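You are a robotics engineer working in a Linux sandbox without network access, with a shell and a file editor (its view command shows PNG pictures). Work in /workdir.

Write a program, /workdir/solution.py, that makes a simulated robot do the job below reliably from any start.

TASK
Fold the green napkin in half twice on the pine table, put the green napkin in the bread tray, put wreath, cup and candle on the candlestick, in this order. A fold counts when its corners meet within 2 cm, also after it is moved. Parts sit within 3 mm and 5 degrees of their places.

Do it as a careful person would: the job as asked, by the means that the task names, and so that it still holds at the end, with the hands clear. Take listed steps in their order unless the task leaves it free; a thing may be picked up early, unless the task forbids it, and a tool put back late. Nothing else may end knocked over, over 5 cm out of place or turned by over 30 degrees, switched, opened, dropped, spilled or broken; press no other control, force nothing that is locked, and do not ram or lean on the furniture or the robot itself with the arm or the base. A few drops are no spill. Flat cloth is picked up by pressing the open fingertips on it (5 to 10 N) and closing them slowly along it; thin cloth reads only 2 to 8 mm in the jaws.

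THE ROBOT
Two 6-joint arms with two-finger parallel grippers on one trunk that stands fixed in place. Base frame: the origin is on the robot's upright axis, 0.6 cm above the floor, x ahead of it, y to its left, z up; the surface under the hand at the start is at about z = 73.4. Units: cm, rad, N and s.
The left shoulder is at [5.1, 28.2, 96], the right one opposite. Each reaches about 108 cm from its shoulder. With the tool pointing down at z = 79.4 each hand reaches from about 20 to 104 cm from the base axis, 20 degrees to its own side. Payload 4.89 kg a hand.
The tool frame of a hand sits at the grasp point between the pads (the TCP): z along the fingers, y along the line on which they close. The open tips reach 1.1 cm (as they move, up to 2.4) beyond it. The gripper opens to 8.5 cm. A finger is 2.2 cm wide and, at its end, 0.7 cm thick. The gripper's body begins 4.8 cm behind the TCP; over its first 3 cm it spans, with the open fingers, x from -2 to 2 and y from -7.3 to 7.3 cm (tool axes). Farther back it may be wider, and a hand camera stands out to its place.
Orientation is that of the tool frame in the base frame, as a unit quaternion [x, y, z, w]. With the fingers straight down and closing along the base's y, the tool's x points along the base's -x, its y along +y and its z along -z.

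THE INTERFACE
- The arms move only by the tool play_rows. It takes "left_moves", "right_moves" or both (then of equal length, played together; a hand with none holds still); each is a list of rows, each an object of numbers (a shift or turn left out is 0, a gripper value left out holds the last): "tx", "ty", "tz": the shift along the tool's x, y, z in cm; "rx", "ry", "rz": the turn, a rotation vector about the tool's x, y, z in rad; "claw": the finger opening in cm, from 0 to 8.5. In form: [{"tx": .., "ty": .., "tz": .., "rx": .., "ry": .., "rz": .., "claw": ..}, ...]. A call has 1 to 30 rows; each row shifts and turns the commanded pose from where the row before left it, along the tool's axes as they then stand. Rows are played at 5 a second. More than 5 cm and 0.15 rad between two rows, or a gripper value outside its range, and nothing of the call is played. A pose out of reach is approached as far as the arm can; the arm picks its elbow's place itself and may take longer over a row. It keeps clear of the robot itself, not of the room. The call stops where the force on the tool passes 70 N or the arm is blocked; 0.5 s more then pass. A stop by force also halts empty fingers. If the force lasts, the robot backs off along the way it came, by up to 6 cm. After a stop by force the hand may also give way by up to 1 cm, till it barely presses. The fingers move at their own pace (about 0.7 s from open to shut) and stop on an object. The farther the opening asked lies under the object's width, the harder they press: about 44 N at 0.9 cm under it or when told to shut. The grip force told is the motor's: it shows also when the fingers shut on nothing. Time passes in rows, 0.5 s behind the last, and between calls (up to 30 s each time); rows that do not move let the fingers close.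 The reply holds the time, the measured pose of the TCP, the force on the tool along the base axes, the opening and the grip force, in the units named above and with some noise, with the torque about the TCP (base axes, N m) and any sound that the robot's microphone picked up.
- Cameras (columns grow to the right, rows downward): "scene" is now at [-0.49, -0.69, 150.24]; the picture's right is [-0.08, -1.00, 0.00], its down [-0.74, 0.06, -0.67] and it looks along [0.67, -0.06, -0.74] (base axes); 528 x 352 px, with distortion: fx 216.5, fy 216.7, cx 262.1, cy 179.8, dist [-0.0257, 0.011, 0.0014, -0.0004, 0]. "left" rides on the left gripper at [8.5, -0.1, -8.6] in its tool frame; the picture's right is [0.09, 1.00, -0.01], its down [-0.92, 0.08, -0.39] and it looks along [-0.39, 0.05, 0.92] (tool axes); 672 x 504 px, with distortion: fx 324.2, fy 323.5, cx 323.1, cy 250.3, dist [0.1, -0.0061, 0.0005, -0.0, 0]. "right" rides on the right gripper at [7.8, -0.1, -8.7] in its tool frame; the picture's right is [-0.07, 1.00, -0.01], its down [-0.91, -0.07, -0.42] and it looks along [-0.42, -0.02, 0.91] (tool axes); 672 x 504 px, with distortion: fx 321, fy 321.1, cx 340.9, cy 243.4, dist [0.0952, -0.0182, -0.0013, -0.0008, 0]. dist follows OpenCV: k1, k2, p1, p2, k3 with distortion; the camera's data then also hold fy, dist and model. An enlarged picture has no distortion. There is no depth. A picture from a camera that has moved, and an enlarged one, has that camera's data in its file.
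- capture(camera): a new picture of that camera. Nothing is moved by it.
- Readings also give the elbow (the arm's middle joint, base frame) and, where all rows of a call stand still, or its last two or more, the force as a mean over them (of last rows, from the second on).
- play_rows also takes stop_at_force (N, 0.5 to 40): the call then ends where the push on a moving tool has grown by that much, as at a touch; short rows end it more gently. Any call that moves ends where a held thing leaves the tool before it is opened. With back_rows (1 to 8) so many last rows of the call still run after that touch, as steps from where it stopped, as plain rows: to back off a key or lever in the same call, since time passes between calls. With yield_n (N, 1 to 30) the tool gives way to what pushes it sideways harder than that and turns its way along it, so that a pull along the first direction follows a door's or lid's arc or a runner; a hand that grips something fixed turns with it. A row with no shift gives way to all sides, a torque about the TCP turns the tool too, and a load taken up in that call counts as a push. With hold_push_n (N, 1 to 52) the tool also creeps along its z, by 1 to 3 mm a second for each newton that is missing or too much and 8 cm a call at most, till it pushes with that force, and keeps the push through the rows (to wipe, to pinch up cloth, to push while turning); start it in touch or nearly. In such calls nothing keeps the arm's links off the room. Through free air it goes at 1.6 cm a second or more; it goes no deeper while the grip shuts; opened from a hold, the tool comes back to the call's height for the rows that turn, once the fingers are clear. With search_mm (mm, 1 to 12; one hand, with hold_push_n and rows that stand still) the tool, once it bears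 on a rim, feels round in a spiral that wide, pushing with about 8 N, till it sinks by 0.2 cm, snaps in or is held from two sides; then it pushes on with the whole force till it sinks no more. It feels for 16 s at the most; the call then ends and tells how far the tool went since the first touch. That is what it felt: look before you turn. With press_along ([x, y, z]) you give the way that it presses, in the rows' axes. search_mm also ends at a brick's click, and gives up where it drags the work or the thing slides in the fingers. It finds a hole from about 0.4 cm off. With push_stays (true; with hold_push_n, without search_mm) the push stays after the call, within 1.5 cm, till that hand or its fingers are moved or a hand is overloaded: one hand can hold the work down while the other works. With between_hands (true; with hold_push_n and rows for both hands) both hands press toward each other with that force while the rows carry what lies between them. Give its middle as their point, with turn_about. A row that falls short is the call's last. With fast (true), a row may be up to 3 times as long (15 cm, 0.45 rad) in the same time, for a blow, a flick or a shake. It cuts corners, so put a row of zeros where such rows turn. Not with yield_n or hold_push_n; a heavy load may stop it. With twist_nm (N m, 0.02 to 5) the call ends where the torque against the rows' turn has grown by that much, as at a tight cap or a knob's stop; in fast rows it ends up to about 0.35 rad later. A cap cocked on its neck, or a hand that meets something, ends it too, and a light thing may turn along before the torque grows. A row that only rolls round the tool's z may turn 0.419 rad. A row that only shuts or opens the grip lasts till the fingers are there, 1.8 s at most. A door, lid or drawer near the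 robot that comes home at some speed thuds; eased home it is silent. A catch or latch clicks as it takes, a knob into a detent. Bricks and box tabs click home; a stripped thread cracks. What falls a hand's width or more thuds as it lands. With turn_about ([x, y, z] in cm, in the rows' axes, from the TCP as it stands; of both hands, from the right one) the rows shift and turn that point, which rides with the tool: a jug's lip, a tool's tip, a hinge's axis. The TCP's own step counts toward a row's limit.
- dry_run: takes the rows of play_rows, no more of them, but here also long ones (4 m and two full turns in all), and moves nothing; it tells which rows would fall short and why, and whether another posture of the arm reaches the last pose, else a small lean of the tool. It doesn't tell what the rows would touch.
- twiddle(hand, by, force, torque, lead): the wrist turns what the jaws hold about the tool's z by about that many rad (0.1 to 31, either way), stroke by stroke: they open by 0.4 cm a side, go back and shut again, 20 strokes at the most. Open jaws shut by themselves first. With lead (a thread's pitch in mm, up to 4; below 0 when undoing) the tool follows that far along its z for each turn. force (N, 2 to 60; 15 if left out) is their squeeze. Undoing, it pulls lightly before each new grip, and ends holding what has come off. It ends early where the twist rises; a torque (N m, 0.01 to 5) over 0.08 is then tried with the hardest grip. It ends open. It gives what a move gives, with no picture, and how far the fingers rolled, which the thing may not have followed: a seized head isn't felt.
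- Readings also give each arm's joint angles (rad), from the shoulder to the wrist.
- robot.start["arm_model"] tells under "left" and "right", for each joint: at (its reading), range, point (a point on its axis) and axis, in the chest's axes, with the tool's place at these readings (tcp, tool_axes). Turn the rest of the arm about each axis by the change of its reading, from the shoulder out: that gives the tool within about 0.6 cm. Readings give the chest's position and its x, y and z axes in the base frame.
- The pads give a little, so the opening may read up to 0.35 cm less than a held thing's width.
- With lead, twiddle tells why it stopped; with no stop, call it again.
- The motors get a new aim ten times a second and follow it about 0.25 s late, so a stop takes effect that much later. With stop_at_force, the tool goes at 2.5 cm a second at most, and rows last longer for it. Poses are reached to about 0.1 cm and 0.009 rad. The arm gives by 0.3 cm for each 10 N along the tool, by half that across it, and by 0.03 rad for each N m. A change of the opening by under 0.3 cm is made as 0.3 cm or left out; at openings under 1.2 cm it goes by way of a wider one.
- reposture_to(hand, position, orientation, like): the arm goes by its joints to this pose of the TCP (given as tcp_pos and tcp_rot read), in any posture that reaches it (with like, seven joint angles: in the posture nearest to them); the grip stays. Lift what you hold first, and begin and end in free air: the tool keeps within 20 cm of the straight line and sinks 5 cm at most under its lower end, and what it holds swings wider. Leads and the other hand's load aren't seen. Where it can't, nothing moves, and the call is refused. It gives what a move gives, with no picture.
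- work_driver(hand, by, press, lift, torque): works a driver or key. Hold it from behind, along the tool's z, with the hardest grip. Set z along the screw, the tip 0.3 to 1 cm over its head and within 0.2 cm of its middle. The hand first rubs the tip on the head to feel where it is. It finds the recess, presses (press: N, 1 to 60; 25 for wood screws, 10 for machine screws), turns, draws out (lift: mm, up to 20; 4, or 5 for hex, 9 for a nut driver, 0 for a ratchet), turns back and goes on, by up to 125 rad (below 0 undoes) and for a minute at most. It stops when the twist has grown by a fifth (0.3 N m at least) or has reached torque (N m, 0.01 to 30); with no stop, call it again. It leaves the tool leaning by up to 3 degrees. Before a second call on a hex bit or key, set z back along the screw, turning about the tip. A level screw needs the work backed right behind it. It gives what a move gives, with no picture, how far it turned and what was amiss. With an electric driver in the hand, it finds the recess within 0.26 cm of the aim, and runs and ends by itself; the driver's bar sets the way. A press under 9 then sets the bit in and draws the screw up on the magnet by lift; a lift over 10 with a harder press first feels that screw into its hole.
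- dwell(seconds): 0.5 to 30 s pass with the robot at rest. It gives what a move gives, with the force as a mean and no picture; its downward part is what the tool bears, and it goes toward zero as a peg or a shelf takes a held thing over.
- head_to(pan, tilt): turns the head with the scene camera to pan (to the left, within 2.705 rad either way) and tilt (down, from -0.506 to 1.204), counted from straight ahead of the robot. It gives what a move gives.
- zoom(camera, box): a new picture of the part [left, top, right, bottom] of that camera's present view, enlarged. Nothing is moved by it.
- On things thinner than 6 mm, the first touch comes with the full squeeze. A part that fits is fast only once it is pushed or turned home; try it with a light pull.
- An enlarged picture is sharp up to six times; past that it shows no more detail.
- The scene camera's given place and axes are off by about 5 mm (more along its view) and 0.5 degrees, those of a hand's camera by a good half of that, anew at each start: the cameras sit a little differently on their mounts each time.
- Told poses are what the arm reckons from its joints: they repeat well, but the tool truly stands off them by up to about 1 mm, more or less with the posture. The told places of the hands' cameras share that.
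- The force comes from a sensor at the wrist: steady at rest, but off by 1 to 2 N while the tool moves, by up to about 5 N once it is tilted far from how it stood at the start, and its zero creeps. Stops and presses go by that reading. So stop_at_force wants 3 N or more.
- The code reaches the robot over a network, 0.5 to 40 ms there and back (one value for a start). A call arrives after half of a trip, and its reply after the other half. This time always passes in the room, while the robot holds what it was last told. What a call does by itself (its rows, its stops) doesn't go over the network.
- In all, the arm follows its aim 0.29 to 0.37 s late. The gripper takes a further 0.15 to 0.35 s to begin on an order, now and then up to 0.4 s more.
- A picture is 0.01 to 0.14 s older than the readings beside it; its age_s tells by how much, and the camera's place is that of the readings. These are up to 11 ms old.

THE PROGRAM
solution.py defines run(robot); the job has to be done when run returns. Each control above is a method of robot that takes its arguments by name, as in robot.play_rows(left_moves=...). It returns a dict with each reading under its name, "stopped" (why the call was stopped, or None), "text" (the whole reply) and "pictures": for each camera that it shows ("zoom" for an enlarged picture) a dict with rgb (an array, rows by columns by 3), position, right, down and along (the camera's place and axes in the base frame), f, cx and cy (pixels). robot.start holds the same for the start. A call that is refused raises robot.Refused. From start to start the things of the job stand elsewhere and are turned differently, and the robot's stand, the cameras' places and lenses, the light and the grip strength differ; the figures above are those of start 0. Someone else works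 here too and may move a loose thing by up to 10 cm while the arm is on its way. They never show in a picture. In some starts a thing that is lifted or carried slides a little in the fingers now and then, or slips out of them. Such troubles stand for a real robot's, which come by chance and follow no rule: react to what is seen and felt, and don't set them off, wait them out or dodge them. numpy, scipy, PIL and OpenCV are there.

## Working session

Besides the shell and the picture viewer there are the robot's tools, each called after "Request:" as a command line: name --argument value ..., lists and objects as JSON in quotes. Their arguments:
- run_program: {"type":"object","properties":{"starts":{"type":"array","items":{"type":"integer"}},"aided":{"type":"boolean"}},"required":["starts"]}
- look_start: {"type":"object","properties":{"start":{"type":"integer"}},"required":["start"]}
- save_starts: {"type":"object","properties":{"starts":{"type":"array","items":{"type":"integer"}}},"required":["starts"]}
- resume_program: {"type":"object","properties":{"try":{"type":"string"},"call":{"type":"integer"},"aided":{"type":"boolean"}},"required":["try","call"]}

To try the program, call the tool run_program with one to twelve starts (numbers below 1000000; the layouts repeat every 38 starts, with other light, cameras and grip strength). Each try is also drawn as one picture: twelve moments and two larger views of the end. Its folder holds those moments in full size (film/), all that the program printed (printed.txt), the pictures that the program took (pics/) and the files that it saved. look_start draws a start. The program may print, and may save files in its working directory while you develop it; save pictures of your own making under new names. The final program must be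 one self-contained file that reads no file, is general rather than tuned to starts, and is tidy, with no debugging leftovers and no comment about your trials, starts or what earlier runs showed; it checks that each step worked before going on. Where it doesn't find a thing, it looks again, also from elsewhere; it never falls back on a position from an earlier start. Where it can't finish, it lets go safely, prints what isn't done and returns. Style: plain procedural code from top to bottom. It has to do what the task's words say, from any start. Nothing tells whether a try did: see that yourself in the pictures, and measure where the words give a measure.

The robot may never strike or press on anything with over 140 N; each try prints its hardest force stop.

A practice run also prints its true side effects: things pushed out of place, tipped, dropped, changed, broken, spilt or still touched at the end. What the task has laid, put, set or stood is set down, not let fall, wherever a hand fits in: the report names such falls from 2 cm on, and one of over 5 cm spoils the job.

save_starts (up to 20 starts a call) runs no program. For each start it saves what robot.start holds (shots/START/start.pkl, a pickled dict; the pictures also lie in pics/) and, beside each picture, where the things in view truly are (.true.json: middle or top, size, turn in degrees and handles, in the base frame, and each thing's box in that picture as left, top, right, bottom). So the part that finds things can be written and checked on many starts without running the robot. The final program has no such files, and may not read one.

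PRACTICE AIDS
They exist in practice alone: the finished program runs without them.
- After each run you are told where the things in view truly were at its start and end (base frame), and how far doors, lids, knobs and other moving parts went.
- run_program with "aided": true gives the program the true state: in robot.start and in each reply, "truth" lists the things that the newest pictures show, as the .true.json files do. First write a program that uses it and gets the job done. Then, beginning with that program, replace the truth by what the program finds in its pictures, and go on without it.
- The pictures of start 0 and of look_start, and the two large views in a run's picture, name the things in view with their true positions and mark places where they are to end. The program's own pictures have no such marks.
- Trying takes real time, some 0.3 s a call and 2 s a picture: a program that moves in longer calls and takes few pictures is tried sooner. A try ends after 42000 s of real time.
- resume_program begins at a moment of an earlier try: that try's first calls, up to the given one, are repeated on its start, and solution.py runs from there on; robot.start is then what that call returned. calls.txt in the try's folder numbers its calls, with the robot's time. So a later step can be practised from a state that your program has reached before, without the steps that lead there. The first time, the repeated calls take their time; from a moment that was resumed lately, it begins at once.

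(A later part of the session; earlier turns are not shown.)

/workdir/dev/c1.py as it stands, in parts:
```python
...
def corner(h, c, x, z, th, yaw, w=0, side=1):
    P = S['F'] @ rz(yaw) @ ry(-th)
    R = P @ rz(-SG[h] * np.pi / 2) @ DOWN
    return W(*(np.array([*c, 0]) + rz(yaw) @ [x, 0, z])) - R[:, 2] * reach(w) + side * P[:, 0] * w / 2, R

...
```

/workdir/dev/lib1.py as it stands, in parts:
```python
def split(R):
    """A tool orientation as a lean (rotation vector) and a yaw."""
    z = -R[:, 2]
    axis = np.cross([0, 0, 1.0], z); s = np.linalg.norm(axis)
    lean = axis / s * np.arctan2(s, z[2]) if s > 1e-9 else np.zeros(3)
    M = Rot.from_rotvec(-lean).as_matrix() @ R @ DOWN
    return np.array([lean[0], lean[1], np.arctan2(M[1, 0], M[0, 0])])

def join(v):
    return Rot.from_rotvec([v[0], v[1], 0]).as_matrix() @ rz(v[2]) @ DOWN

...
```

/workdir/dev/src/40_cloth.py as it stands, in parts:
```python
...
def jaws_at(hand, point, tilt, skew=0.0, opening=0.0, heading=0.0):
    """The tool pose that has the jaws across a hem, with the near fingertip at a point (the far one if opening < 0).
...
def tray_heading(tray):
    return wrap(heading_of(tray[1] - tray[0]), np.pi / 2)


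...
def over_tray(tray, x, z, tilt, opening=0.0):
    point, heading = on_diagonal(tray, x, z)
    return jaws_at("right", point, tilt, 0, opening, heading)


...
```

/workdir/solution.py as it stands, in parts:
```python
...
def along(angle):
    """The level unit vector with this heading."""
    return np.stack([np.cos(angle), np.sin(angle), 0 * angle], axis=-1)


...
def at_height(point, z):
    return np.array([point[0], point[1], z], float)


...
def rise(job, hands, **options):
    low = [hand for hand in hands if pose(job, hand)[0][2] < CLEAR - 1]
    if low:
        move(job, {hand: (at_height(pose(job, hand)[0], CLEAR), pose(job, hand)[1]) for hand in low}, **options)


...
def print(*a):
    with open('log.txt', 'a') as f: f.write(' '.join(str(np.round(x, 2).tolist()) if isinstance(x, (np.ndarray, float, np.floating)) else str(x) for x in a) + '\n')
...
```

```bash
cd /workdir/dev && cat src/40_cloth.py
```

```text
# ---------------------------------------------------------------- sliding the napkin

def pin_hem(job, contact, axes):
    """Presses the left fingers on the cloth, as near to the tray as they come down beside its rim."""
    for inset in (1.2, 1.7, 2.2, 2.7, 4):
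        move(job, {"left": tips_at(contact + [0, inset, 3.5], axes)}, step=1.2, claw=0)
        if not shift(job, ["left"], -2.8 * UP, step=0.3, stop_at_force=3):
            break
    play(job, {"left": [{}] * 4}, hold_push_n=18, push_stays=True, press_along=(-UP @ axes).tolist())
    print("  pin", inset, pose(job, "left")[0] + 2.46 * axes[:, 2] - contact)  #DBG


def free_napkin(job):
    """Where the tray touches the napkin, the hem may be caught in it. Then holds the hem down and eases the tray off."""
    tray = search(job, "tray", TRAY_VIEWS, find_tray)
    hem = np.linspace(*job.napkin[1:3], 81)[3:-3]
    print("  tray gap", outside(hem, tray).min(), hem[outside(hem, tray).argmin()])  #DBG
    if outside(hem, tray).min() > 0.3:
        return
    contact = at_height(hem[outside(hem, tray).argmin()], 0)
    axes, centre = turn_z(tray_heading(tray)), at_height(tray.mean(axis=0), 1.1)
    wall = np.sign((contact - centre) @ axes[:, 0]) * (side_lengths(tray)[0] / 2 - 1)
    grips = {"left": tips_at(contact + [0, 1.2, 0], turn_x(-0.25) @ DOWN),
             "right": tips_at(centre + axes @ [wall, -3, 0], axes @ turn_z(np.pi / 2) @ DOWN)}
    if not in_reach(job, {hand: [grip] for hand, grip in grips.items()}):
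        print("  ENDED no reach")  #DBG
        return
    hover(job, grips)
    unloaded = job.now["right_wrist_force"][1]
    move(job, {"right": grips["right"]}, step=1, stop_at_force=6)
    pin_hem(job, contact, grips["left"][1])
    napkin_truth(job, "  pull pinned")  #DBG
    set_claw(job, "right", 0)
    napkin_truth(job, "  pull shut", job.now["right_wrist_force"])  #DBG
    place, axes = pose(job, "right")
    for pull in np.arange(0.15, 3.5, 0.15):   # slowly, since a hard pull leaves pleats in the cloth
        move(job, {"right": (place - [0, pull, 0], axes)}, step=0.05)
        strain = job.now["right_wrist_force"][1] - unloaded
        job.now = job.robot.dwell(seconds=10)
        napkin_truth(job, "  pull", job.now["left_wrist_force"], job.now["right_wrist_force"], unloaded)  #DBG
        if pull > 0.7 and strain < 2.5:
            break
    look(job, "left")  #DBG
    shift(job, ["right"], np.array([0, -1, 0]), step=0.1)
    napkin_truth(job, "  pull end", job.now["right_wrist_force"])  #DBG
    set_claw(job, "right", 4)
    shift(job, HANDS, 3 * UP, step=1)


def look_round(job):
    """Notes where the candlestick stands, and maps how far each place is from the nearest thing beside the napkin."""
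    job.socket = at_height(search(job, STICK.name, [None, *PART_VIEWS], find_round_thing, STICK), 2 * STICK.radius)
    park(job)
    points, _, masks = table_map(job, look_at_table(job), 0.8)
    free = masks["bare"] | (outside(points, job.napkin) < 1) & ~masks["dark"] | (points[..., 0] < 1)
    taken = ndimage.binary_opening(~free, iterations=2)
    job.room = (ndimage.distance_transform_edt(~taken) - ndimage.distance_transform_edt(taken)) * PITCH


def plan_slide(job, turn, forward):
    """Shifts for the steps of a turn about the napkin's middle that keep it off the things round it."""
    centre = job.napkin.mean(axis=0)
    count = int(np.ceil(max(abs(turn) / 0.057, abs(forward) / 0.9, 4)))
    hem = np.vstack([np.linspace(*side, 20) for side in sides(job.napkin)])
    detours, steps = grid(np.zeros(3), 10, 0.5), grid(np.zeros(3), 1, 0.5)
    effort = 0.5 * (steps ** 2).sum(axis=2)
    costs = [1e6 * np.any(detours, axis=2)]
    for share in np.arange(1, count + 1) / count:
        points = moved(hem, centre, turn * share, [forward * share, 0, 0]) + detours[:, :, None]
        room = read_map(job, job.room, points).min(axis=2)
        crowding = np.maximum(2.5 - room, 0) ** 2 + np.maximum(-3 - points[..., 0].min(axis=2), 0) ** 2
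        costs.append(ndimage.grey_erosion(costs[-1], structure=-effort, mode="nearest") + crowding)
    aside = 0.02 * (centre[1] + detours[..., 1]) ** 2   # both hands reach best straight ahead
    way = [detours.reshape(-1, 3)[np.argmin(costs[-1] + aside + 1e6 * np.abs(detours[..., 0]))]]
    for cost in costs[-2::-1]:
        step = detours - way[0]
        total = cost + 0.5 * (step ** 2).sum(axis=2) + 1e6 * (np.abs(step).max(axis=2) > 1)
        way.insert(0, detours.reshape(-1, 3)[np.argmin(total)])
    way = np.array(way)
    way[1:-1] = (way[:-2] + way[1:-1] + way[2:]) / 3
    print("  plan", turn, forward, way[count // 3, :2], way[-1, :2], costs[-1][20].min())  #DBG
    return [(turn * k / count, detour + [forward * k / count, 0, 0]) for k, detour in enumerate(way)]


def near_hem(corners):
    """The middle of the side that is to go over the table's edge, and the heading from there into the cloth."""
    return (corners[0] + corners[1]) / 2, heading_of(corners[3] - corners[0])


def near_corner(corners):
    """The corner that is to go over the table's edge, and the heading from there into the cloth."""
    return corners[0], heading_of(sum((corners[k] - corners[0]) / np.linalg.norm(corners[k] - corners[0]) for k in (1, 3)))


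def hover(job, presses):
    """Brings the half-open hands over the places where they are to press."""
    rise(job, presses)
    for z in (CLEAR - 2, 7):
        move(job, {hand: (place + z * UP, axes) for hand, (place, axes) in presses.items()}, claw=6)


def riding_on_napkin(job, poses, way, z=0):
    """The paths of hands that go along with the sliding napkin, raised by z."""
    centre = job.napkin.mean(axis=0)
    return {hand: [(moved(place, centre, angle, by + z * UP), turn_z(angle) @ axes) for angle, by in way]
            for hand, (place, axes) in poses.items()}


def slide(job, presses, way):
    """Presses the fingertips lightly on the napkin, and turns and shifts it on the table."""
    move(job, presses, step=1.2, claw=6)
    paths = riding_on_napkin(job, {hand: pose(job, hand) for hand in presses}, way)
    follow(job, paths, hold_push_n=4.5)
    reached = np.argmin([np.linalg.norm(place - pose(job, "right")[0]) for place, _ in paths["right"]])
    job.napkin = moved(job.napkin, job.napkin.mean(axis=0), *way[reached])
    shift(job, presses, 7 * UP, step=3)


def slide_to_edge(job, leading_part, overhang, choices):
    """Slides the napkin till a part of it sticks out over the table's edge.

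    Each choice gives the hands' spots on the cloth as a place (x, y) and a yaw, counted from that part.
    """
    slides = 0
    for _ in range(10):
        find_napkin(job)
        napkin_truth(job, "~slide", job.napkin[:, :2].round(1), job.dbg)  #DBG
        anchor, heading = leading_part(job.napkin)
        front = job.napkin[job.napkin[:, 0] < anchor[0] + 5, 0]
        if np.abs(front + overhang).max() < 0.3 + 0.15 * slides and abs(heading) < 0.1:
            napkin_truth(job, "at edge", slides)  #DBG
            return
        way = plan_slide(job, -heading, -moved(anchor, job.napkin.mean(axis=0), -heading, 0)[0] - overhang - 0.2)
        for spots in choices:
            presses = {hand: tips_at(at_height(anchor, 0.3) + turn_z(heading) @ [x, y, 0], turn_z(heading + yaw) @ DOWN, 6)
                       for hand, (x, y, yaw) in spots.items()}
            if in_reach(job, riding_on_napkin(job, presses, way[::len(way) // 8 + 1], 7)):
                break
        print("  spots", spots)  #DBG
        if any(np.linalg.norm(pose(job, hand)[0] - presses[hand][0] - 7 * UP) > 2 for hand in presses):
            hover(job, presses)
        else:
            slide(job, presses, way)
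            slides += 1
    raise RuntimeError("the napkin could not be brought to the table's edge")


# ---------------------------------------------------------------- folding

def jaws_at(hand, point, tilt, skew=0.0, opening=0.0, heading=0.0):
    """The tool pose that has the jaws across a hem, with the near fingertip at a point (the far one if opening < 0).

    Tilt leans the fingers along the heading; skew leans them outward, which lifts the camera at the outer side.
    """
    frame = turn_z(heading) @ turn_y(-tilt)
    axes = frame @ turn_x(SIDE[hand] * skew) @ turn_z(-SIDE[hand] * np.pi / 2) @ DOWN
    return tips_at(point + frame @ [opening / 2, 0, 0.9 * abs(np.sin(skew))], axes, abs(opening))


def scoop(job, grips, overhang):
    """Brings one finger of each hand up under the cloth that sticks out over the edge, and shuts the other on it."""
    def at(x, z, opening):
        return {hand: jaws_at(hand, np.array([x, grip.y, z]), 0.65, grip.skew, opening) for hand, grip in grips.items()}

    move(job, at(-overhang - 1.4, 6, 8), claw=8)
    move(job, at(-overhang - 1.4, -overhang - 0.7, 8), step=2.5)
    move(job, at(-0.6, -overhang - 0.7, 8), step=1)
    move(job, at(-0.6, 0.5, 8), step=0.7)
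    openings = [7, 6, 5, 4, 3, 2, 0, 0, 0, 0]
    follow(job, {hand: [at(0.2 - 0.1 * opening, 0.5, opening)[hand] for opening in openings] for hand in grips}, openings)


def holds_cloth(job, hands):
    return all(0.05 < gap(job, hand) < 1 for hand in hands)


def on_hem(left_end, right_end, inset):
    """The point of a hem that lies this far from its left end, or from its right end if the inset is negative."""
    return (left_end if inset > 0 else right_end) + inset * along(heading_of(right_end - left_end))


def choose_grip(job, hand, inset, least_skew):
    """Where a hand takes the near hem, and leans that keep the whole fold in reach and clear of the candlestick."""
    x, y, _ = on_hem(*job.napkin[:2], inset)
    leans = [(skew, tilt) for skew in least_skew + np.arange(0, 0.75, 0.1) for tilt in np.arange(-0.7, 0.05, 0.1)]
    for skew, tilt in sorted(leans, key=sum):
        way = [(-3.6, 6, 0.65, 8), (-3.6, -2.9, 0.65, 8), (0, 16, 0.3, 0), (22, 7, tilt, 0), (26, 1, tilt, 0),
               (30, 1, tilt, 0), (34.5, 2, tilt, 0), (33.5, 8, tilt / 2, 0)]
        poses = [jaws_at(hand, np.array([ahead, y, z]), lean, skew, opening) for ahead, z, lean, opening in way]
        if clear_of_stick(job, poses) and in_reach(job, {hand: poses}):
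            print("  grip", hand, y, -x, skew, tilt)  #DBG
            return SimpleNamespace(y=y, depth=-x, inset=inset, skew=skew, tilt=tilt)
    raise RuntimeError("the napkin's hem is out of the hands' reach")


def take_hem(job, insets, least_skew):
    """Takes the near hem with both hands."""
    rise(job, HANDS)
    move(job, {hand: jaws_at(hand, np.array([4, job.napkin[:2, 1].mean() + 18 * SIDE[hand], 13]), 0.3) for hand in HANDS})
    grips = {hand: choose_grip(job, hand, inset, least_skew) for hand, inset in zip(HANDS, insets)}
    scoop(job, grips, 2)
    napkin_truth(job, "~closed", gap(job, "left"), gap(job, "right"))  #DBG
    return grips


def hem_to(job, grips, x, z):
    move(job, {hand: jaws_at(hand, np.array([x, grip.y, z]), 0.3, grip.skew) for hand, grip in grips.items()}, step=1.5)


def lay_back(job, grips):
    """Lays the hem down again, lets go, and draws the whole napkin back onto the table."""
    hem_to(job, grips, max(job.napkin[0, 0] + 2, -7), 1)
    play(job, {hand: [{"claw": 3}, {}, {}] for hand in HANDS})
    shift(job, HANDS, np.array([-3, 0, 5]), step=1)
    for _ in range(3):
        park(job)
        find_napkin(job)
        napkin_truth(job, "drawn back", job.napkin[:, :2].round(1), job.dbg)  #DBG
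        if job.napkin[:, 0].min() > 2:
            return
        presses = {"right": tips_at(at_height([0.1, 0.1, 0.4, 0.4] @ job.napkin, 0.3), DOWN, 6)}
        hover(job, presses)
        slide(job, presses, plan_slide(job, -near_hem(job.napkin)[1], 4 - job.napkin[:, 0].min()))


def over_hem(hand, grip, lower, x, z, tilt=1.0, opening=0.0):
    """The pose that holds the upper hem x past the far hem of the lower half, with a share of the grip's tilt."""
    point = at_height(on_hem(lower[3], lower[2], grip.inset), z) + (x - grip.depth - 0.1) * along(near_hem(lower)[1])
    return jaws_at(hand, point, tilt * grip.tilt, grip.skew, -opening)


def carry_hem(job, grips, lower, way, claw=None):
    follow(job, {hand: [over_hem(hand, grip, lower, *point) for point in way] for hand, grip in grips.items()}, claw)


def hem_miss(job, grips, far_hem):
    """By how much the hands' cameras see the lower hem ahead of the upper one, which reaches up into the fingers."""
    misses = []
    for hand, grip in grips.items():
        place, axes = pose(job, hand)
        ahead = hem_points(job, look(job, hand), *far_hem, 3.5) - place - tip_reach(0) * axes[:, 2]
        ahead = ahead[np.abs(ahead[:, 1]) < 8, 0]
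        if len(ahead):
            misses.append(np.median(ahead) - grip.depth - 0.45)
        print("  hem ahead", hand, len(ahead), misses[-1] if len(ahead) else None)  #DBG
    return np.mean(misses) if misses else 0.0


def meet_hems(job, grips, lower, aim):
    """Carries the hem over in an arc, then draws it on as long as it falls short. Returns its last place and miss."""
    arc = [(aim + 8.75 * (share + np.sin(share * np.pi / 2) - 2), 1.1 + 7.95 * (1 - share + np.cos(share * np.pi / 2)),
            min(1.5 * share, 1)) for share in np.arange(21) / 20]
    move(job, {hand: over_hem(hand, grip, lower, *arc[0]) for hand, grip in grips.items()}, step=1.5)
    carry_hem(job, grips, lower, arc[1:])
    for draws_left in (3, 2, 1, 0):
        upper = lower + aim * along(near_hem(lower)[1])
        miss = hem_miss(job, grips, upper[2:])
        napkin_truth(job, "~laid", aim)  #DBG
        if miss < 0.3 or not draws_left or aim > 4:
            return upper, miss
        way = np.linspace(aim, aim + min(miss, 1.5), 4)
        carry_hem(job, grips, lower, [(x, 1.1) for x in way[1:]])
        aim = way[-1]


def let_go_of_hem(job, grips, upper):
    """Draws the fingers out from between the layers and pats the corners flat."""
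    stroke = [(0, 1.1), (0, 1.1), (0, 1.1), (0.5, 1.1), (1.2, 1.1), (2, 1.1), (3, 1.3), (4, 2.1), (4.5, 4)]
    carry_hem(job, grips, upper, [(0, 1.1, 1, 0.75)] + [(x, z, 1, 1.5) for x, z in stroke], 1.5)
    fold_truth(job)  #DBG
    for grip in grips.values():
        grip.inset -= np.sign(grip.inset)
    carry_hem(job, grips, upper, [(x, 4.5) for x in (3.5, 2, 1, 0.5)], 0)
    move(job, {hand: over_hem(hand, grip, upper, 1.2, 0) for hand, grip in grips.items()}, step=0.4, stop_at_force=4)
    move(job, {hand: over_hem(hand, grip, upper, 1.2, 8, 0.5) for hand, grip in grips.items()}, step=2)


def lay_over(job, grips):
    """Lays the held hem on the far one and lets go. False if a hand has lost it."""
    if not holds_cloth(job, HANDS):
        return False
    job.napkin = job.napkin - [9, 0, 0]   # lifting the hem draws the rest along
    aim = 0.0
    aim = V.get("aim", aim)  #DBG
    for attempt in range(3):
        for x, z in [(20, 14), (7, 17), (0, 16)] if attempt else [(0, 16)]:
            hem_to(job, grips, x, z)
        lower = track_outline(job, (job.napkin + job.napkin[[3, 2, 2, 3]]) / 2, from_x=14)
        napkin_truth(job, "~lifted", lower is not None and lower[2:, :2].round(1), job.dbg)  #DBG
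        if V.pop("drop", 0): set_claw(job, "right", 3); play(job, {"right": [{"tz": -2}] * 2}); set_claw(job, "right", 0)  #DBG
        if lower is None or not holds_cloth(job, HANDS):
            return False
        upper, miss = meet_hems(job, grips, lower, aim)
        if abs(miss) < 1.35 and holds_cloth(job, HANDS):
            break
        aim += 0.6 * miss
    let_go_of_hem(job, grips, upper)
    job.napkin = upper
    return True


def fold(job, spots, insets, least_skew):
    """Folds the napkin in half, its first side onto the opposite one. Then its left side counts as the first."""
    half = side_lengths(job.napkin) / [1, 2, 1, 2]
    for _ in range(3):
        look_round(job)
        slide_to_edge(job, near_hem, 2, spots)
        grips = take_hem(job, insets, least_skew)
        if lay_over(job, grips):
            break
        lay_back(job, grips)
    park(job)
    find_napkin(job)
    fold_truth(job, side_lengths(job.napkin) - half)  #DBG
    if np.any(side_lengths(job.napkin) - half > [2.2, 1.4, 2.2, 1.4]):
        raise RuntimeError("the napkin's corners do not meet")
    job.napkin = np.roll(job.napkin, 1, axis=0)


def fold_first(job):
    V.update(V1)  #DBG
    free_napkin(job)
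    fold(job, [{"left": (6.5, 14, -1), "right": (6.5, -14, 1)}], insets=(2, -2), least_skew=0)


def fold_second(job):
    V.update(V2)  #DBG
    spots = [{"left": (7, 3, 0.5), "right": (far, 3, 2.07)} for far in (33, 30, 27, 24, 22)]
    fold(job, spots, insets=(2.5, 15.7), least_skew=-0.15)


# ---------------------------------------------------------------- the tray

def tray_has_moved(job, tray):
    """Whether bare table shows where the tray stood."""
    points, _, masks = table_map(job, look_at_table(job), 1.5)
    print("  bare in tray", (ndimage.binary_opening(masks["bare"], iterations=2) & (outside(points, tray) < -1.5)).sum() * PITCH ** 2)  #DBG
    return (ndimage.binary_opening(masks["bare"], iterations=2) & (outside(points, tray) < -1.5)).sum() * PITCH ** 2 > 25


def napkin_in_tray(job, tray):
    """Whether a square of cloth lies within the tray's rim."""
    cloth = find_patch(job, look_at_table(job), "cloth", NAPKIN_WIDTH / 2, NAPKIN_WIDTH / 2, 1.5)
    print("  in tray", cloth is not None and (outside(cloth, tray).round(1), side_lengths(cloth)[:2].round(1)))  #DBG
    return cloth is not None and outside(cloth, tray).max() < 0.5


def tray_heading(tray):
    return wrap(heading_of(tray[1] - tray[0]), np.pi / 2)


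def on_diagonal(tray, x, z):
    """A point over the tray's diagonal, which runs from its near left to its far right corner, and that heading."""
    heading = tray_heading(tray) - np.pi / 4
    return at_height(tray.mean(axis=0), z) + x * along(heading), heading


def over_tray(tray, x, z, tilt, opening=0.0):
    point, heading = on_diagonal(tray, x, z)
    return jaws_at("right", point, tilt, 0, opening, heading)


def lay_in_tray(job, tray):
    """Lets the hanging napkin down in the tray's far corner, draws it out along the diagonal and lets go."""
    for _ in range(4):
        move(job, {"right": over_tray(tray, 15, 30, 0.1)}, step=2.5)
        if not holds_cloth(job, ["right"]):
            return
        seen = find_tray(job, look_at_table(job))
        if seen is not None:
            tray = seen
        check(job, "tray", tray.mean(axis=0), seen is not None, side_lengths(tray)[:2])  #DBG
        for point in [(15, 30, 0.1), (15, 26, 0.1), (-6.5, 4.5, 0.7), (-9.8, 1.5, 0.7)]:
            move(job, {"right": over_tray(tray, *point)}, step=1.5)
        if not tray_has_moved(job, tray):
            break
    napkin_truth(job, "~laid")  #DBG
    stroke = [(0, 1.5), (0, 1.5), (0.5, 1.5), (1.2, 1.5), (2, 1.7), (3, 2.3), (4, 3.5), (5, 6.5)]
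    way = [(-9.8, 1.5, 0.7, 0.7)] + [(-9.8 - back, z, 0.7, 1.5) for back, z in stroke]
    follow(job, {"right": [over_tray(tray, *point) for point in way]}, 1.5)
    fold_truth(job)  #DBG
    corner, heading = on_diagonal(tray, -10.8, 7)
    move(job, {"right": tips_at(corner, turn_z(heading) @ DOWN)})
    shift(job, ["right"], -5.8 * UP, step=0.5, stop_at_force=4)   # bends the corners down without pinching them
    rise(job, ["right"])


def put_in_tray(job):
    """Carries the folded napkin by its four corners, so that they stay together."""
    for _ in range(4):
        tray = search(job, "tray", TRAY_VIEWS, find_tray)
        park(job)
        if napkin_in_tray(job, tray):
            look(job, "scene", tray); fold_truth(job); check(job, "napkin", tc(job, "tray") if fresh(job) else 0 * UP)  #DBG
            job.napkin = tray
            return
        look_round(job)
        slide_to_edge(job, near_corner, 3, [{"right": (9.5, 0, np.pi / 2)}])
        y = job.napkin[0, 1]
        scoop(job, {"right": SimpleNamespace(y=y, skew=0)}, 3)
        napkin_truth(job, "closed", gap(job, "right"))  #DBG
        if holds_cloth(job, ["right"]):
            move(job, {"right": jaws_at("right", np.array([8, y, 30]), 0.2)}, step=2)
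            lay_in_tray(job, tray)
    raise RuntimeError("the napkin does not lie in the tray")
```

```bash
cd /workdir/dev && cat src/60_parts.py src/90_run.py src/dbg.py; cat p4.py
```

```text
# ---------------------------------------------------------------- the candlestick

def slanted(heading, lean=SLANT):
    """Tool axes with the fingers pointing down and along a heading, the camera on the upper side."""
    return turn_z(heading) @ turn_y(-lean) @ turn_z(np.pi) @ DOWN


def free_heading(job, place, at_stick=False):
    """A heading from which the slanted left hand can come down on a place."""
    for heading in (0.6, 1.0, 0.35, 1.4, -0.35, -0.6, 1.9, -1.0, -1.5, 2.4):
        poses = [tips_at(at_height(place, z) + along(heading), slanted(heading)) for z in (15, 8, 1)]
        if (at_stick or clear_of_stick(job, poses)) and in_reach(job, {"left": poses}):
            return heading
    raise RuntimeError("a part is out of the hand's reach")


def camera_over(job, place, z, heading, **options):
    """Puts the left camera straight above a place, with the fingertips at the given height."""
    axes = slanted(heading)
    goal = at_height(place - axes @ job.left_camera, z - axes[2, 2] * tip_reach(0))
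    return move(job, {"left": (goal, axes)}, **options)


def locate(job, thing, place=None):
    """Brings the left camera over a round thing. Returns its middle, its radius and the hand's heading."""
    for attempt in range(5):
        if attempt or place is None:
            place = search(job, thing.name, PART_VIEWS[max(attempt - 1, 0):], find_round_thing, thing)
        heading = free_heading(job, place, thing is STICK)
        rise(job, ["left"])
        camera_over(job, place, 13, heading, claw=8.5)
        found = look_for_circles(job, "left", at_height(place, thing.height), thing.rims, 1.5)
        if found:
            check(job, thing.name, found[0], found[1], job.dbg, heading)  #DBG
            return *found, heading
        print("  no circles", thing.name, job.dbg)  #DBG
    raise RuntimeError(f"the {thing.name} was not found")


def locate_stick(job):
    """Finds the top of the socket. The candlestick is as tall as its foot is wide."""
    place, radius, job.stick_heading = locate(job, STICK, job.socket)
    if not job.wreathed:
        job.socket = at_height(place, 2 * radius - 0.08)
    elif np.linalg.norm((place - job.socket)[:2]) > 0.2:   # the bare foot gave the finer measure
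        job.socket = at_height(place, job.socket[2])


def ring_grip(ring, bottom, heading):
    """The tool pose that holds wreath or cup with the middle of its underside at a given place."""
    return tips_at(bottom + ring.grip * UP + 0.7 * along(heading), slanted(heading), ring.width)


def holds(job, width):
    return abs(gap(job, "left") - width) < 0.7


def let_go(job, opening):
    set_claw(job, "left", opening)
    shift(job, ["left"], 1.5 * UP, step=1)
    job.picked_at = None


def put_back(job):
    """Sets down what the left hand still holds where it was picked up."""
    if job.picked_at and gap(job, "left") > 1:
        for place, axes in (pose(job, "left"), job.picked_at):
            move(job, {"left": (at_height(place, CLEAR + 8), axes)}, step=3)
        move(job, {"left": (job.picked_at[0] + 2 * UP, job.picked_at[1])}, step=3)
        shift(job, ["left"], -2.3 * UP, step=0.3, stop_at_force=4)
        let_go(job, min(gap(job, "left") + 2, 8.5))
    job.picked_at = None


def pick_ring(job, ring):
    place, _, heading = locate(job, ring)
    move(job, {"left": ring_grip(ring, at_height(place, 3), heading)})
    found = look_for_circles(job, "left", place, ring.rims, 1)
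    if not found:
        return False
    move(job, {"left": ring_grip(ring, at_height(found[0], 0), heading)}, claw=7, step=0.6, stop_at_force=12)
    set_claw(job, "left", ring.width - 1.2)
    print("  grip", gap(job, "left"), job.now["left_grasp_force"])  #DBG
    job.picked_at = pose(job, "left")
    if not holds(job, ring.width):
        let_go(job, 7.5)
    rise(job, ["left"], step=2)
    return holds(job, ring.width)


def centre_ring(job, ring):
    """Holds the ring right over the socket, and checks through its hole that the socket is still there."""
    move(job, {"left": ring_grip(ring, job.socket + 1.5 * UP, job.stick_heading)}, step=3)
    for _ in range(3):
        picture = look(job, "left", circle(job.socket + 3 * UP, 4))
        rim = find_circles(job, picture, job.socket + (1.5 + ring.height) * UP, ring.rims, 1.2)
        if not holds(job, ring.width) or not rim:
            return False
        check(job, ring.name, rim[0], job.dbg)  #DBG
        error = at_height(job.socket - rim[0], 0)
        if np.linalg.norm(error) < 0.06:
            break
        shift(job, ["left"], error)
    socket = find_circles(job, picture, job.socket, SOCKET_RIMS, 0.8)
    print("  socket", socket and socket[0] - job.socket, job.dbg)  #DBG
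    return bool(socket) and np.linalg.norm(socket[0] - job.socket) < 0.5


def lower_ring(job, ring):
    """Lowers the held ring till it rests, feeling for the way if it catches, and lets go."""
    seated = ring_grip(ring, job.socket * [1, 1, ring.seat], job.stick_heading)[0][2]
    for _ in range(3):
        shift(job, ["left"], (seated - 0.8 - pose(job, "left")[0][2]) * UP, step=0.35, stop_at_force=4)
        place, axes = pose(job, "left")
        print("  above seat", place[2] - seated)  #DBG
        if place[2] < seated + 1.0 or not holds(job, ring.width):
            let_go(job, 7.5)
            return
        play(job, {"left": [{}] * 3}, hold_push_n=8, search_mm=5, press_along=(-UP @ axes).tolist())


def fit_ring(job, ring):
    """One try at taking wreath or cup from the table to its seat."""
    if pick_ring(job, ring) and centre_ring(job, ring):
        lower_ring(job, ring)
    put_back(job)


def wreath_offset(job):
    """How far the wreath sits off the candlestick's axis: its six leaves look alike from its middle. Or None."""
    centre = job.socket * [1, 1, WREATH.seat] + 0.3 * UP
    picture = look(job, "left", circle(centre, 7))
    spokes = circle(0, 1, 180)[:, None] * np.arange(3.2, 5.2, 0.1)[:, None]

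    def likeness(offset):
        greenness = np.log(np.nan_to_num(colours(job, picture, centre + offset + spokes)) + 8) @ [-1, 1, 0]
        return greenness.reshape(6, 30, -1).mean(axis=0).std(axis=0).mean()

    offset = np.zeros(3)
    for half, step in ((0.75, 0.15), (0.12, 0.03)):
        offset = max(grid(offset, half, step).reshape(-1, 3), key=likeness)
    job.dbg = likeness(offset); print("  leaves", job.dbg)  #DBG
    return offset if likeness(offset) > 0.07 else None


def put_wreath(job):
    nudges = 0
    for _ in range(8):
        locate_stick(job)
        offset = wreath_offset(job)
        if offset is None:
            fit_ring(job, WREATH)
            continue
        job.wreathed = True
        print("  offset", offset); result(job, "wreath")  #DBG
        if np.linalg.norm(offset) < (0.2, 0.24, 0.3)[min(nudges, 2)]:
            return
        move(job, {"left": ring_grip(WREATH, job.socket + offset, job.stick_heading)}, claw=7.5)
        shift(job, ["left"], (WREATH.seat - 1) * job.socket[2] * UP, step=0.5, stop_at_force=8)
        set_claw(job, "left", WREATH.width - 1.2)
        shift(job, ["left"], 0.6 * UP - offset, step=0.3)
        lower_ring(job, WREATH)
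        nudges += 1
    raise RuntimeError("the wreath does not sit in its place")


def cup_is_seated(job):
    """Whether the scene camera finds the cup's rim round the socket at the height of its seat."""
    park(job)
    rim = job.socket * [1, 1, CUP.seat] + CUP.height * UP
    found = look_for_circles(job, "scene", rim, CUP.rims, 1.5)
    print("  cup rim", found and found[0] - rim, job.dbg); result(job, "cup")  #DBG
    return bool(found) and np.linalg.norm(found[0] - rim) < 0.7


def put_cup(job):
    for _ in range(5):
        fit_ring(job, CUP)
        if cup_is_seated(job):
            return
        locate_stick(job)
        if cup_is_seated(job):
            return
    raise RuntimeError("the cup does not sit in its place")


def candle_outline(job, picture, start, end, across):
    """Middles and widths of the red body on cuts along a line, one per millimetre. The width is 0 where there is none."""
    points = np.linspace(start, end, round(np.linalg.norm(end - start) / 0.1))[:, None] + np.arange(-3, 3, 0.03)[:, None] * across
    rgb = cv2.blur(np.nan_to_num(colours(job, picture, points)), (3, 3))
    redness = rgb @ [1, -2, 1] / (rgb[..., 0] + 20)
    red = redness > max(0.2, (np.percentile(redness, 93) + max(np.percentile(redness, 40), 0)) / 2)
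    red = ndimage.binary_closing(ndimage.binary_opening(red, np.ones((3, 9))), np.ones((1, 25)))
    counts = red.sum(axis=1)
    return (points * red[..., None]).sum(axis=1) / np.maximum(counts, 1)[:, None], 0.03 * counts


def find_lying_candle(job, centre, heading):
    """The middle of the candle's blunt foot and the heading from its point to the foot, or None."""
    picture = look(job, "left", circle(centre, 10))
    middles, widths = candle_outline(job, picture, centre - 10 * along(heading), centre + 10 * along(heading), along(heading + np.pi / 2))
    body, shaft = np.flatnonzero(widths > 0.6), middles[np.abs(widths - CANDLE_WIDTH) < 0.4]
    if not 120 < len(body) < 170 or len(shaft) < 80 or body[0] < 3 or body[-1] > len(widths) - 4:
        return None
    heading = heading_of(shaft[-40:].mean(axis=0) - shaft[:40].mean(axis=0))
    if widths[body[:12]].sum() > widths[body[-12:]].sum():
        body, heading = body[::-1], wrap(heading + np.pi)
    return shaft.mean(axis=0) + (middles[body[-1]] - shaft.mean(axis=0)) @ along(heading) * along(heading), heading


def pick_candle(job):
    """Takes the candle by its middle. Returns its foot and its axis in the tool frame, or None."""
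    corners = search(job, "candle", PART_VIEWS, find_patch, "red", 2.3, 13.8, 1.4)
    start, end = sides(corners)[np.argmax(side_lengths(corners))]
    centre, heading = corners.mean(axis=0), heading_of(end - start) % np.pi
    for z in (13, 13, 6):
        for lean in (SLANT, 0.45, 0.2, 0):
            poses = [tips_at(at_height(centre - back * along(heading), height), slanted(heading, lean))
                     for back, height in ((4 * lean, z), (0, 1))]
            if clear_of_stick(job, poses) and in_reach(job, {"left": poses}):
                break
        move(job, {"left": poses[0]}, claw=8.5)
        found = find_lying_candle(job, centre, heading)
        if not found:
            return None
        foot, heading = found
        centre = foot - 7.2 * along(heading)
    check(job, "candle", centre, heading, lean)  #DBG
    set_claw(job, "left", 3.8)
    tips = at_height(centre, 0.7 + 1.1 * np.sin(lean)) + 1.2 * lean * along(heading)
    move(job, {"left": tips_at(tips + 2.5 * UP, slanted(heading, lean))})
    shift(job, ["left"], -2.5 * UP, step=0.4, stop_at_force=6)
    set_claw(job, "left", 0)
    place, axes = job.picked_at = pose(job, "left")
    print("  grip", gap(job, "left"), job.now["left_grasp_force"], place - tips_at(tips, axes)[0])  #DBG
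    if not holds(job, CANDLE_WIDTH):
        let_go(job, min(gap(job, "left") + 2, 8.5))
    rise(job, ["left"], step=2)
    return SimpleNamespace(foot=(foot - place) @ axes, axis=-along(heading) @ axes) if holds(job, CANDLE_WIDTH) else None


def sight_candle(job, picture):
    """The plane through the camera that holds the upright candle's axis, and the heights of its ends. Or None."""
    eye = camera_pose(job, picture)[0]
    across = along(heading_of(job.socket - eye) + np.pi / 2)
    middles, widths = candle_outline(job, picture, job.socket + UP, job.socket + 18 * UP, across)
    full = np.abs(widths - CANDLE_WIDTH) < 0.35
    if full.sum() < 25:
        return None
    shaft = middles[np.abs(widths - np.median(widths[full])) < 0.1]
    slope = (eye[2] - job.socket[2]) / np.linalg.norm((eye - job.socket)[:2])
    heights = middles[widths > 0.6, 2]
    return SimpleNamespace(eye=eye, normal=np.linalg.svd(shaft - eye)[2][2],
                           foot=heights[0] + 0.42 * CANDLE_WIDTH * slope, top=heights[-1])


def crossing(eyes, normals, z):
    """The point at this height on two planes."""
    return np.linalg.solve([*normals, UP], [normals[0] @ eyes[0], normals[1] @ eyes[1], z])


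def measure_candle(job):
    """The upright candle's foot, axis and top height, and the socket if it shows, from two cameras. Or None."""
    column = np.vstack([circle(job.socket - UP, 3), circle(job.socket + 17 * UP, 3)])
    pictures = [look(job, camera, column) for camera in ("left", "scene")]
    views = [sight_candle(job, picture) for picture in pictures]
    if not all(views):
        print("  views", views)  #DBG
        return None
    eyes = [view.eye for view in views]
    foot, above = (crossing(eyes, [view.normal for view in views], views[1].foot + z) for z in (0, 1))
    rims = [find_circles(job, picture, job.socket, SOCKET_RIMS, 0.8) for picture in pictures]
    socket = None
    if all(rims):
        socket = crossing(eyes, [np.cross(rim[0] - eye, UP) for rim, eye in zip(rims, eyes)], job.socket[2])
    print("  candle off", foot - job.socket, np.degrees(above - foot)[:2], views[0].foot - views[1].foot, "top", views[1].top - job.socket[2], "socket", socket is not None and socket - job.socket); result(job, "candle")  #DBG
    return SimpleNamespace(foot=foot, axis=(above - foot) / np.linalg.norm(above - foot), top=views[1].top, socket=socket)


def line_up_candle(job, held):
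    """Turns the candle upright and brings its foot right over the socket."""
    for heading in (-0.9, -0.7, -0.5, -0.3, -0.1):
        axes = turn_z(heading) @ turn_y(np.arcsin(-held.axis[2]) - np.pi / 2) @ DOWN
        if in_reach(job, {"left": [(job.socket + z * UP - axes @ held.foot, axes) for z in (5, -3)]}):
            break
    shift(job, ["left"], 7 * UP, step=3)
    move(job, {"left": (job.socket + 5 * UP - axes @ held.foot, axes)}, step=3)
    for _ in range(5):
        if not holds(job, CANDLE_WIDTH):
            return False
        move(job, {"left": (job.socket + 2.5 * UP - axes @ held.foot, axes)}, step=0.5, stop_at_force=6)
        seen = measure_candle(job)
        if not seen or seen.socket is None:
            return False
        job.socket = seen.socket
        place, axes = pose(job, "left")
        held.foot, held.axis = (seen.foot - place) @ axes, seen.axis @ axes
        error = np.linalg.norm((seen.foot - job.socket)[:2])
        if error < 0.06 and np.linalg.norm(seen.axis[:2]) < 0.02:
            break
        axes = Rotation.from_rotvec(np.cross(seen.axis, UP)).as_matrix() @ axes
    return error < 0.3


def push_candle_home(job, held):
    """Lowers the candle into the socket, presses it upright to the bottom and lets go."""
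    place, axes = pose(job, "left")
    level = job.socket[2] - (axes @ held.foot)[2]   # the tool's height when the foot is at the socket's rim
    shift(job, ["left"], (level - 3.3 - place[2]) * UP, step=0.25, stop_at_force=4)
    for _ in range(4):
        depth = level - pose(job, "left")[0][2]
        print("  depth", depth)  #DBG
        if not holds(job, CANDLE_WIDTH):
            break
        feel = {} if depth > 1.5 else {"search_mm": 2 if depth > 0.4 else 5}
        play(job, {"left": [{}] * 4}, hold_push_n=15, press_along=(-UP @ axes).tolist(), **feel)
        seen = measure_candle(job)
        if seen and np.linalg.norm(seen.axis[:2]) > 0.02:
            shift(job, ["left"], -np.linalg.norm(held.foot) * at_height(seen.axis, 0), step=0.2)
        elif level - pose(job, "left")[0][2] > 1.8:
            break
    print("  depth", level - pose(job, "left")[0][2]); result(job, "candle")  #DBG
    if level - pose(job, "left")[0][2] > 1.8 or not holds(job, CANDLE_WIDTH):
        let_go(job, 6)
        shift(job, ["left"], 2 * UP - 7 * along(heading_of(axes[:, 2])), step=2, claw=8.5)


def candle_stands(job):
    seen = measure_candle(job)
    return bool(seen) and np.linalg.norm(seen.axis[:2]) < 0.085 and abs(seen.top / job.socket[2] - 2.2) < 0.08


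def put_candle(job):
    for _ in range(5):
        held = pick_candle(job)
        if held and line_up_candle(job, held):
            push_candle_home(job, held)
            if not job.picked_at and candle_stands(job):
                return
        put_back(job)
        locate_stick(job)
    raise RuntimeError("the candle does not stand in the socket")


# ---------------------------------------------------------------- the job

def let_go_safely(job):
    """Sets down whatever the hands still hold."""
    put_back(job)
    for hand in HANDS:
        if holds_cloth(job, [hand]):
            shift(job, [hand], (3.5 - pose(job, hand)[0][2]) * UP, step=0.5, stop_at_force=4)
            set_claw(job, hand, 4)


def run(robot):
    job = SimpleNamespace(robot=robot, now=robot.start, origin=np.array([0, 0, 73.8]), axes=np.eye(3),
                          middle=np.array([65.0, 0, 0]), socket=None, wreathed=False, picked_at=None,
                          gains=dict.fromkeys(CAMERAS, 1.0), mount_error=dict.fromkeys(CAMERAS, np.zeros(6)))
    job.robot = Spy(robot); variant(job)  #DBG
    steps = [("finding the table and the napkin", survey), ("the first fold", fold_first), ("the second fold", fold_second),
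             ("napkin in the tray", put_in_tray), ("wreath on the candlestick", put_wreath),
             ("cup on the candlestick", put_cup), ("candle in the candlestick", put_candle)]
    steps = steps[:V.get("steps", 7)]  #DBG
    try:
        while steps:
            steps[0][1](job)
            steps.pop(0)
    except (RuntimeError, robot.Refused) as trouble:
        print(f"Stopped because {trouble}. Not done: {', '.join(name for name, _ in steps)}.")
        print(traceback.format_exc())  #DBG
        let_go_safely(job)
    park(job)


# ---- development aids
import pickle, traceback
def print(*a):
    with open('log.txt', 'a') as f: f.write(' '.join(str(np.round(x, 2).tolist()) if isinstance(x, (np.ndarray, float, np.floating)) else str(x) for x in a) + '\n')
TRUTH = {}
FULL = {'candlestick': 'brass candlestick', 'wreath': 'leaf wreath', 'cup': 'drip cup', 'candle': 'red candle', 'tray': 'bread tray', 'napkin': 'green napkin'}
def note(r):
    for t in r.get('truth', []): TRUTH[t['name'] + ('_top' if 'top' in t else '')] = t
    return r
class Spy:
    def __init__(s, robot): s.r = robot; s.aided = 'truth' in robot.start; note(robot.start); s.stale = True
    def __getattr__(s, k): return getattr(s.r, k)
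    def capture(s, **k): s.stale = False; return note(s.r.capture(**k))
    def play_rows(s, **k): s.stale = True; return s.r.play_rows(**k)
def fresh(job):
    if job.robot.aided and job.robot.stale: job.robot.capture(camera='scene')
    return job.robot.aided
def tc(job, name): return (np.array(TRUTH[FULL[name]]['centre']) - job.origin) @ job.axes
def check(job, name, place, *more):
    print('  t', job.now['time'], name, 'seen off', (place - (tc(job, name) if fresh(job) else 0))[:2], *more)
def result(job, name):
    if fresh(job):
        t = TRUTH[FULL[name]]; s = TRUTH[FULL['candlestick']]
        print('  t', job.now['time'], 'RESULT', name, (tc(job, name) - tc(job, 'candlestick'))[:2], 'bottom/s', round((t['foot_top_z'][0] - s['foot_top_z'][0]) / s['size'][2], 3), 'tilt', t['tilt'], 's', s['size'][2])
def napkin_truth(job, tag, *more):
    if not fresh(job): return print('t', job.now['time'], tag, *more)
    t = TRUTH['green napkin']; C = (np.array(t['own_corners']) - job.origin) @ job.axes
    if not ORDER: ORDER.extend(int(np.argmin(np.linalg.norm(C - c, axis=1))) for c in job.napkin)
    C = C[ORDER]
    print('t', job.now['time'], tag, ' '.join('%.1f,%.1f' % tuple(c[:2]) for c in C), 'top %.1f' % (t['top_z'] - job.origin[2]), *more)
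    return C
_look = look; COUNT = [0]
def look(job, camera, points=None):
    pic = _look(job, camera, points); COUNT[0] += 1
    names = [f.name for f in traceback.extract_stack()[:-1] if not f.name.startswith(('look', '<', 'search'))]
    state = {k: v for k, v in vars(job).items() if k not in ('robot', 'now', 'dbg', 'room')}
    pickle.dump({'pic': pic, 'truth': dict(TRUTH), **state, 'now': {k: v for k, v in job.now.items() if k.startswith(('left_', 'right_', 'time'))}}, open('%03d_%s_%s.pkl' % (COUNT[0], names[-1], camera), 'wb'))
    return pic
_play = play
def play(job, rows, **options):
    why = _play(job, rows, **options)
    if why and 'as was asked' not in why: print('  t', job.now['time'], 'ENDED', why[:80], [l[:200] for l in job.now['text'].split('\n') if 'out of reach' in l], [f.name for f in traceback.extract_stack()[-6:-1]])
    return why
def fold_truth(job, *more):
    if not fresh(job): return print('t', job.now['time'], 'FOLD', *more)
    t = TRUTH['green napkin']; C = ((np.array(t['own_corners']) - job.origin) @ job.axes)[ORDER]
    print('t', job.now['time'], 'FOLD', ' '.join('%.1f,%.1f,%.1f' % tuple(c) for c in C), '| pairs %.1f %.1f' % (np.linalg.norm(C[0] - C[3]), np.linalg.norm(C[1] - C[2])), 'max %.2f' % np.linalg.norm(C[:, None] - C, axis=2).max(), 'top %.1f' % (t['top_z'] - job.origin[2]), *more)
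ORDER = []
V = {}; V1 = {}; V2 = {}

def variant(job):
    c = TRUTH['green napkin']['centre'][:2] if job.robot.aided else [0, 0]
    LAY=[[70.9, -5.0], [61.0, -8.6], [56.6, -6.2], [63.4, -2.4], [62.1, -0.1], [53.4, 5.3], [60.6, -7.3], [69.4, 1.2], [60.2, -3.7], [59.6, 4.9], [63.7, 0.3], [57.2, -4.5], [64.5, 8.7], [77.2, 5.5], [64.3, 5.0], [65.1, -1.2], [69.9, -9.0], [62.5, -3.6], [64.2, -1.8], [71.9, -10.3], [58.7, 8.0], [53.4, 6.7], [69.6, -4.9], [69.9, -6.3], [59.3, 2.8], [60.9, 0.0], [72.8, 15.9], [61.3, -5.6], [66.6, 4.6], [73.0, -4.9], [50.6, 8.1], [62.3, -12.4], [58.7, -5.6], [58.6, -10.3], [71.6, 2.3], [68.0, -6.0], [69.2, 2.9], [63.1, -9.3]]
    n = int(np.argmin(np.linalg.norm(np.array(LAY) - c, axis=1)))
    print('variant', n, V1, V2)
```

```bash
cd /workdir/dev && cp -r src src_bak_044 && python3 - <<'E'
p='src/40_cloth.py'
s=open(p).read()
old=s[s.index('def on_diagonal'):s.index('def lay_in_tray')]
new='''def over_tray(tray, x, z, tilt, opening=0.0):
    """The right hand's pose over the tray's diagonal, which runs from its near left to its far right corner."""
    heading = tray_heading(tray) - np.pi / 4
    return jaws_at("right", at_height(tray.mean(axis=0), z) + x * along(heading), tilt, 0, opening, heading)


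'''
s=s.replace(old,new)
old=s[s.index('    corner, heading = on_diagonal'):s.index('    rise(job, ["right"])\n\n\ndef put_in_tray')]
print(old)
s=s.replace(old,'')
open(p,'w').write(s)
E
cat > final.sh <<'E'
cd /workdir/dev/src
python3 - <<'P'
import glob,re
s=''
for f in sorted(glob.glob('[0-9]*.py')):
    t=''.join(l for l in open(f) if not l.rstrip().endswith('#DBG')).strip('\n')
    s+=('\n\n\n' if s else '')+t
open('/workdir/solution.py','w').write(s+'\n')
P
python3 -m pyflakes /workdir/solution.py; python3 -m py_compile /workdir/solution.py; wc /workdir/solution.py
E
sh final.sh; grep -n "dbg\|DBG\|V\.\|truth\|print(" /workdir/solution.py; awk 'length>125' /workdir/solution.py | wc -l; python3 -m pyflakes --version; ls /workdir
```

```text
    corner, heading = on_diagonal(tray, -10.8, 7)
    move(job, {"right": tips_at(corner, turn_z(heading) @ DOWN)})
    shift(job, ["right"], -5.8 * UP, step=0.5, stop_at_force=4)   # bends the corners down without pinching them

 1324  7838 61750 /workdir/solution.py
1322:        print(f"Stopped because {trouble}. Not done: {', '.join(name for name, _ in steps)}.")
6
__pycache__
dev
pics
runs
shots
solution.py
start0
python3.13: No module named pyflakes
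python3.13: No module named pyflakes
```

```bash
cd /workdir/dev && cat > lint.py <<'E'
import ast,builtins,symtable
src=open('/workdir/solution.py').read()
t=ast.parse(src)
loads={n.id for n in ast.walk(t) if isinstance(n,ast.Name) and isinstance(n.ctx,ast.Load)}
top=set()
for n in t.body:
    if isinstance(n,ast.FunctionDef):
        if n.name in top: print('dup',n.name)
        top.add(n.name)
    elif isinstance(n,ast.Assign):
        for x in n.targets: top.add(x.id)
    elif isinstance(n,(ast.Import,ast.ImportFrom)):
        for a in n.names: top.add(a.asname or a.name)
print('unused top',top-loads)
def walk(tb):
    for s in tb.get_symbols():
        if s.is_global() and s.is_referenced() and s.get_name() not in top and not hasattr(builtins,s.get_name()): print('undefined',tb.get_name(),s.get_name())
    for c in tb.get_children(): walk(c)
walk(symtable.symtable(src,'s','exec'))
for f in t.body:
    if isinstance(f,ast.FunctionDef):
        st={n.id for n in ast.walk(f) if isinstance(n,ast.Name) and isinstance(n.ctx,ast.Store)}|{a.arg for a in f.args.args}
        ld={n.id for n in ast.walk(f) if isinstance(n,ast.Name) and isinstance(n.ctx,ast.Load)}
        if st-ld-{'_'}: print('unused local',f.name,st-ld-{'_'})
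for i,l in enumerate(src.split('\n')):
    if len(l)>124: print(i+1,len(l),l)
E
python3 lint.py
python3 - <<'E'
for k in range(0,38): print(k, 1900+k, end=' | ')
print(1900%38)
E
```

```text
unused top {'run'}
280 127     return centre + np.array([[-1, 1, 0], [-1, -1, 0], [1, -1, 0], [1, 1, 0]]) * [length / 2, width / 2, 0] @ turn_z(heading).T
474 128         return moved(corners, centre, values[2] / 20, at_height(values, 0)) + np.pad(values[3:].reshape(4, 2), ((0, 0), (0, 1)))
482 128         hems = [np.vstack([hem_points(job, picture, *side, spread) for picture in pictures]) for side in sides(outline(values))]
496 129                     key=lambda corners: np.sum(corners * shape) - 20 * np.abs(side_lengths(corners) - side_lengths(shape)).sum())
1149 130     points = np.linspace(start, end, round(np.linalg.norm(end - start) / 0.1))[:, None] + np.arange(-3, 3, 0.03)[:, None] * across
1161 138     middles, widths = candle_outline(job, picture, centre - 10 * along(heading), centre + 10 * along(heading), along(heading + np.pi / 2))
0 1900 | 1 1901 | 2 1902 | 3 1903 | 4 1904 | 5 1905 | 6 1906 | 7 1907 | 8 1908 | 9 1909 | 10 1910 | 11 1911 | 12 1912 | 13 1913 | 14 1914 | 15 1915 | 16 1916 | 17 1917 | 18 1918 | 19 1919 | 20 1920 | 21 1921 | 22 1922 | 23 1923 | 24 1924 | 25 1925 | 26 1926 | 27 1927 | 28 1928 | 29 1929 | 30 1930 | 31 1931 | 32 1932 | 33 1933 | 34 1934 | 35 1935 | 36 1936 | 37 1937 | 0
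```

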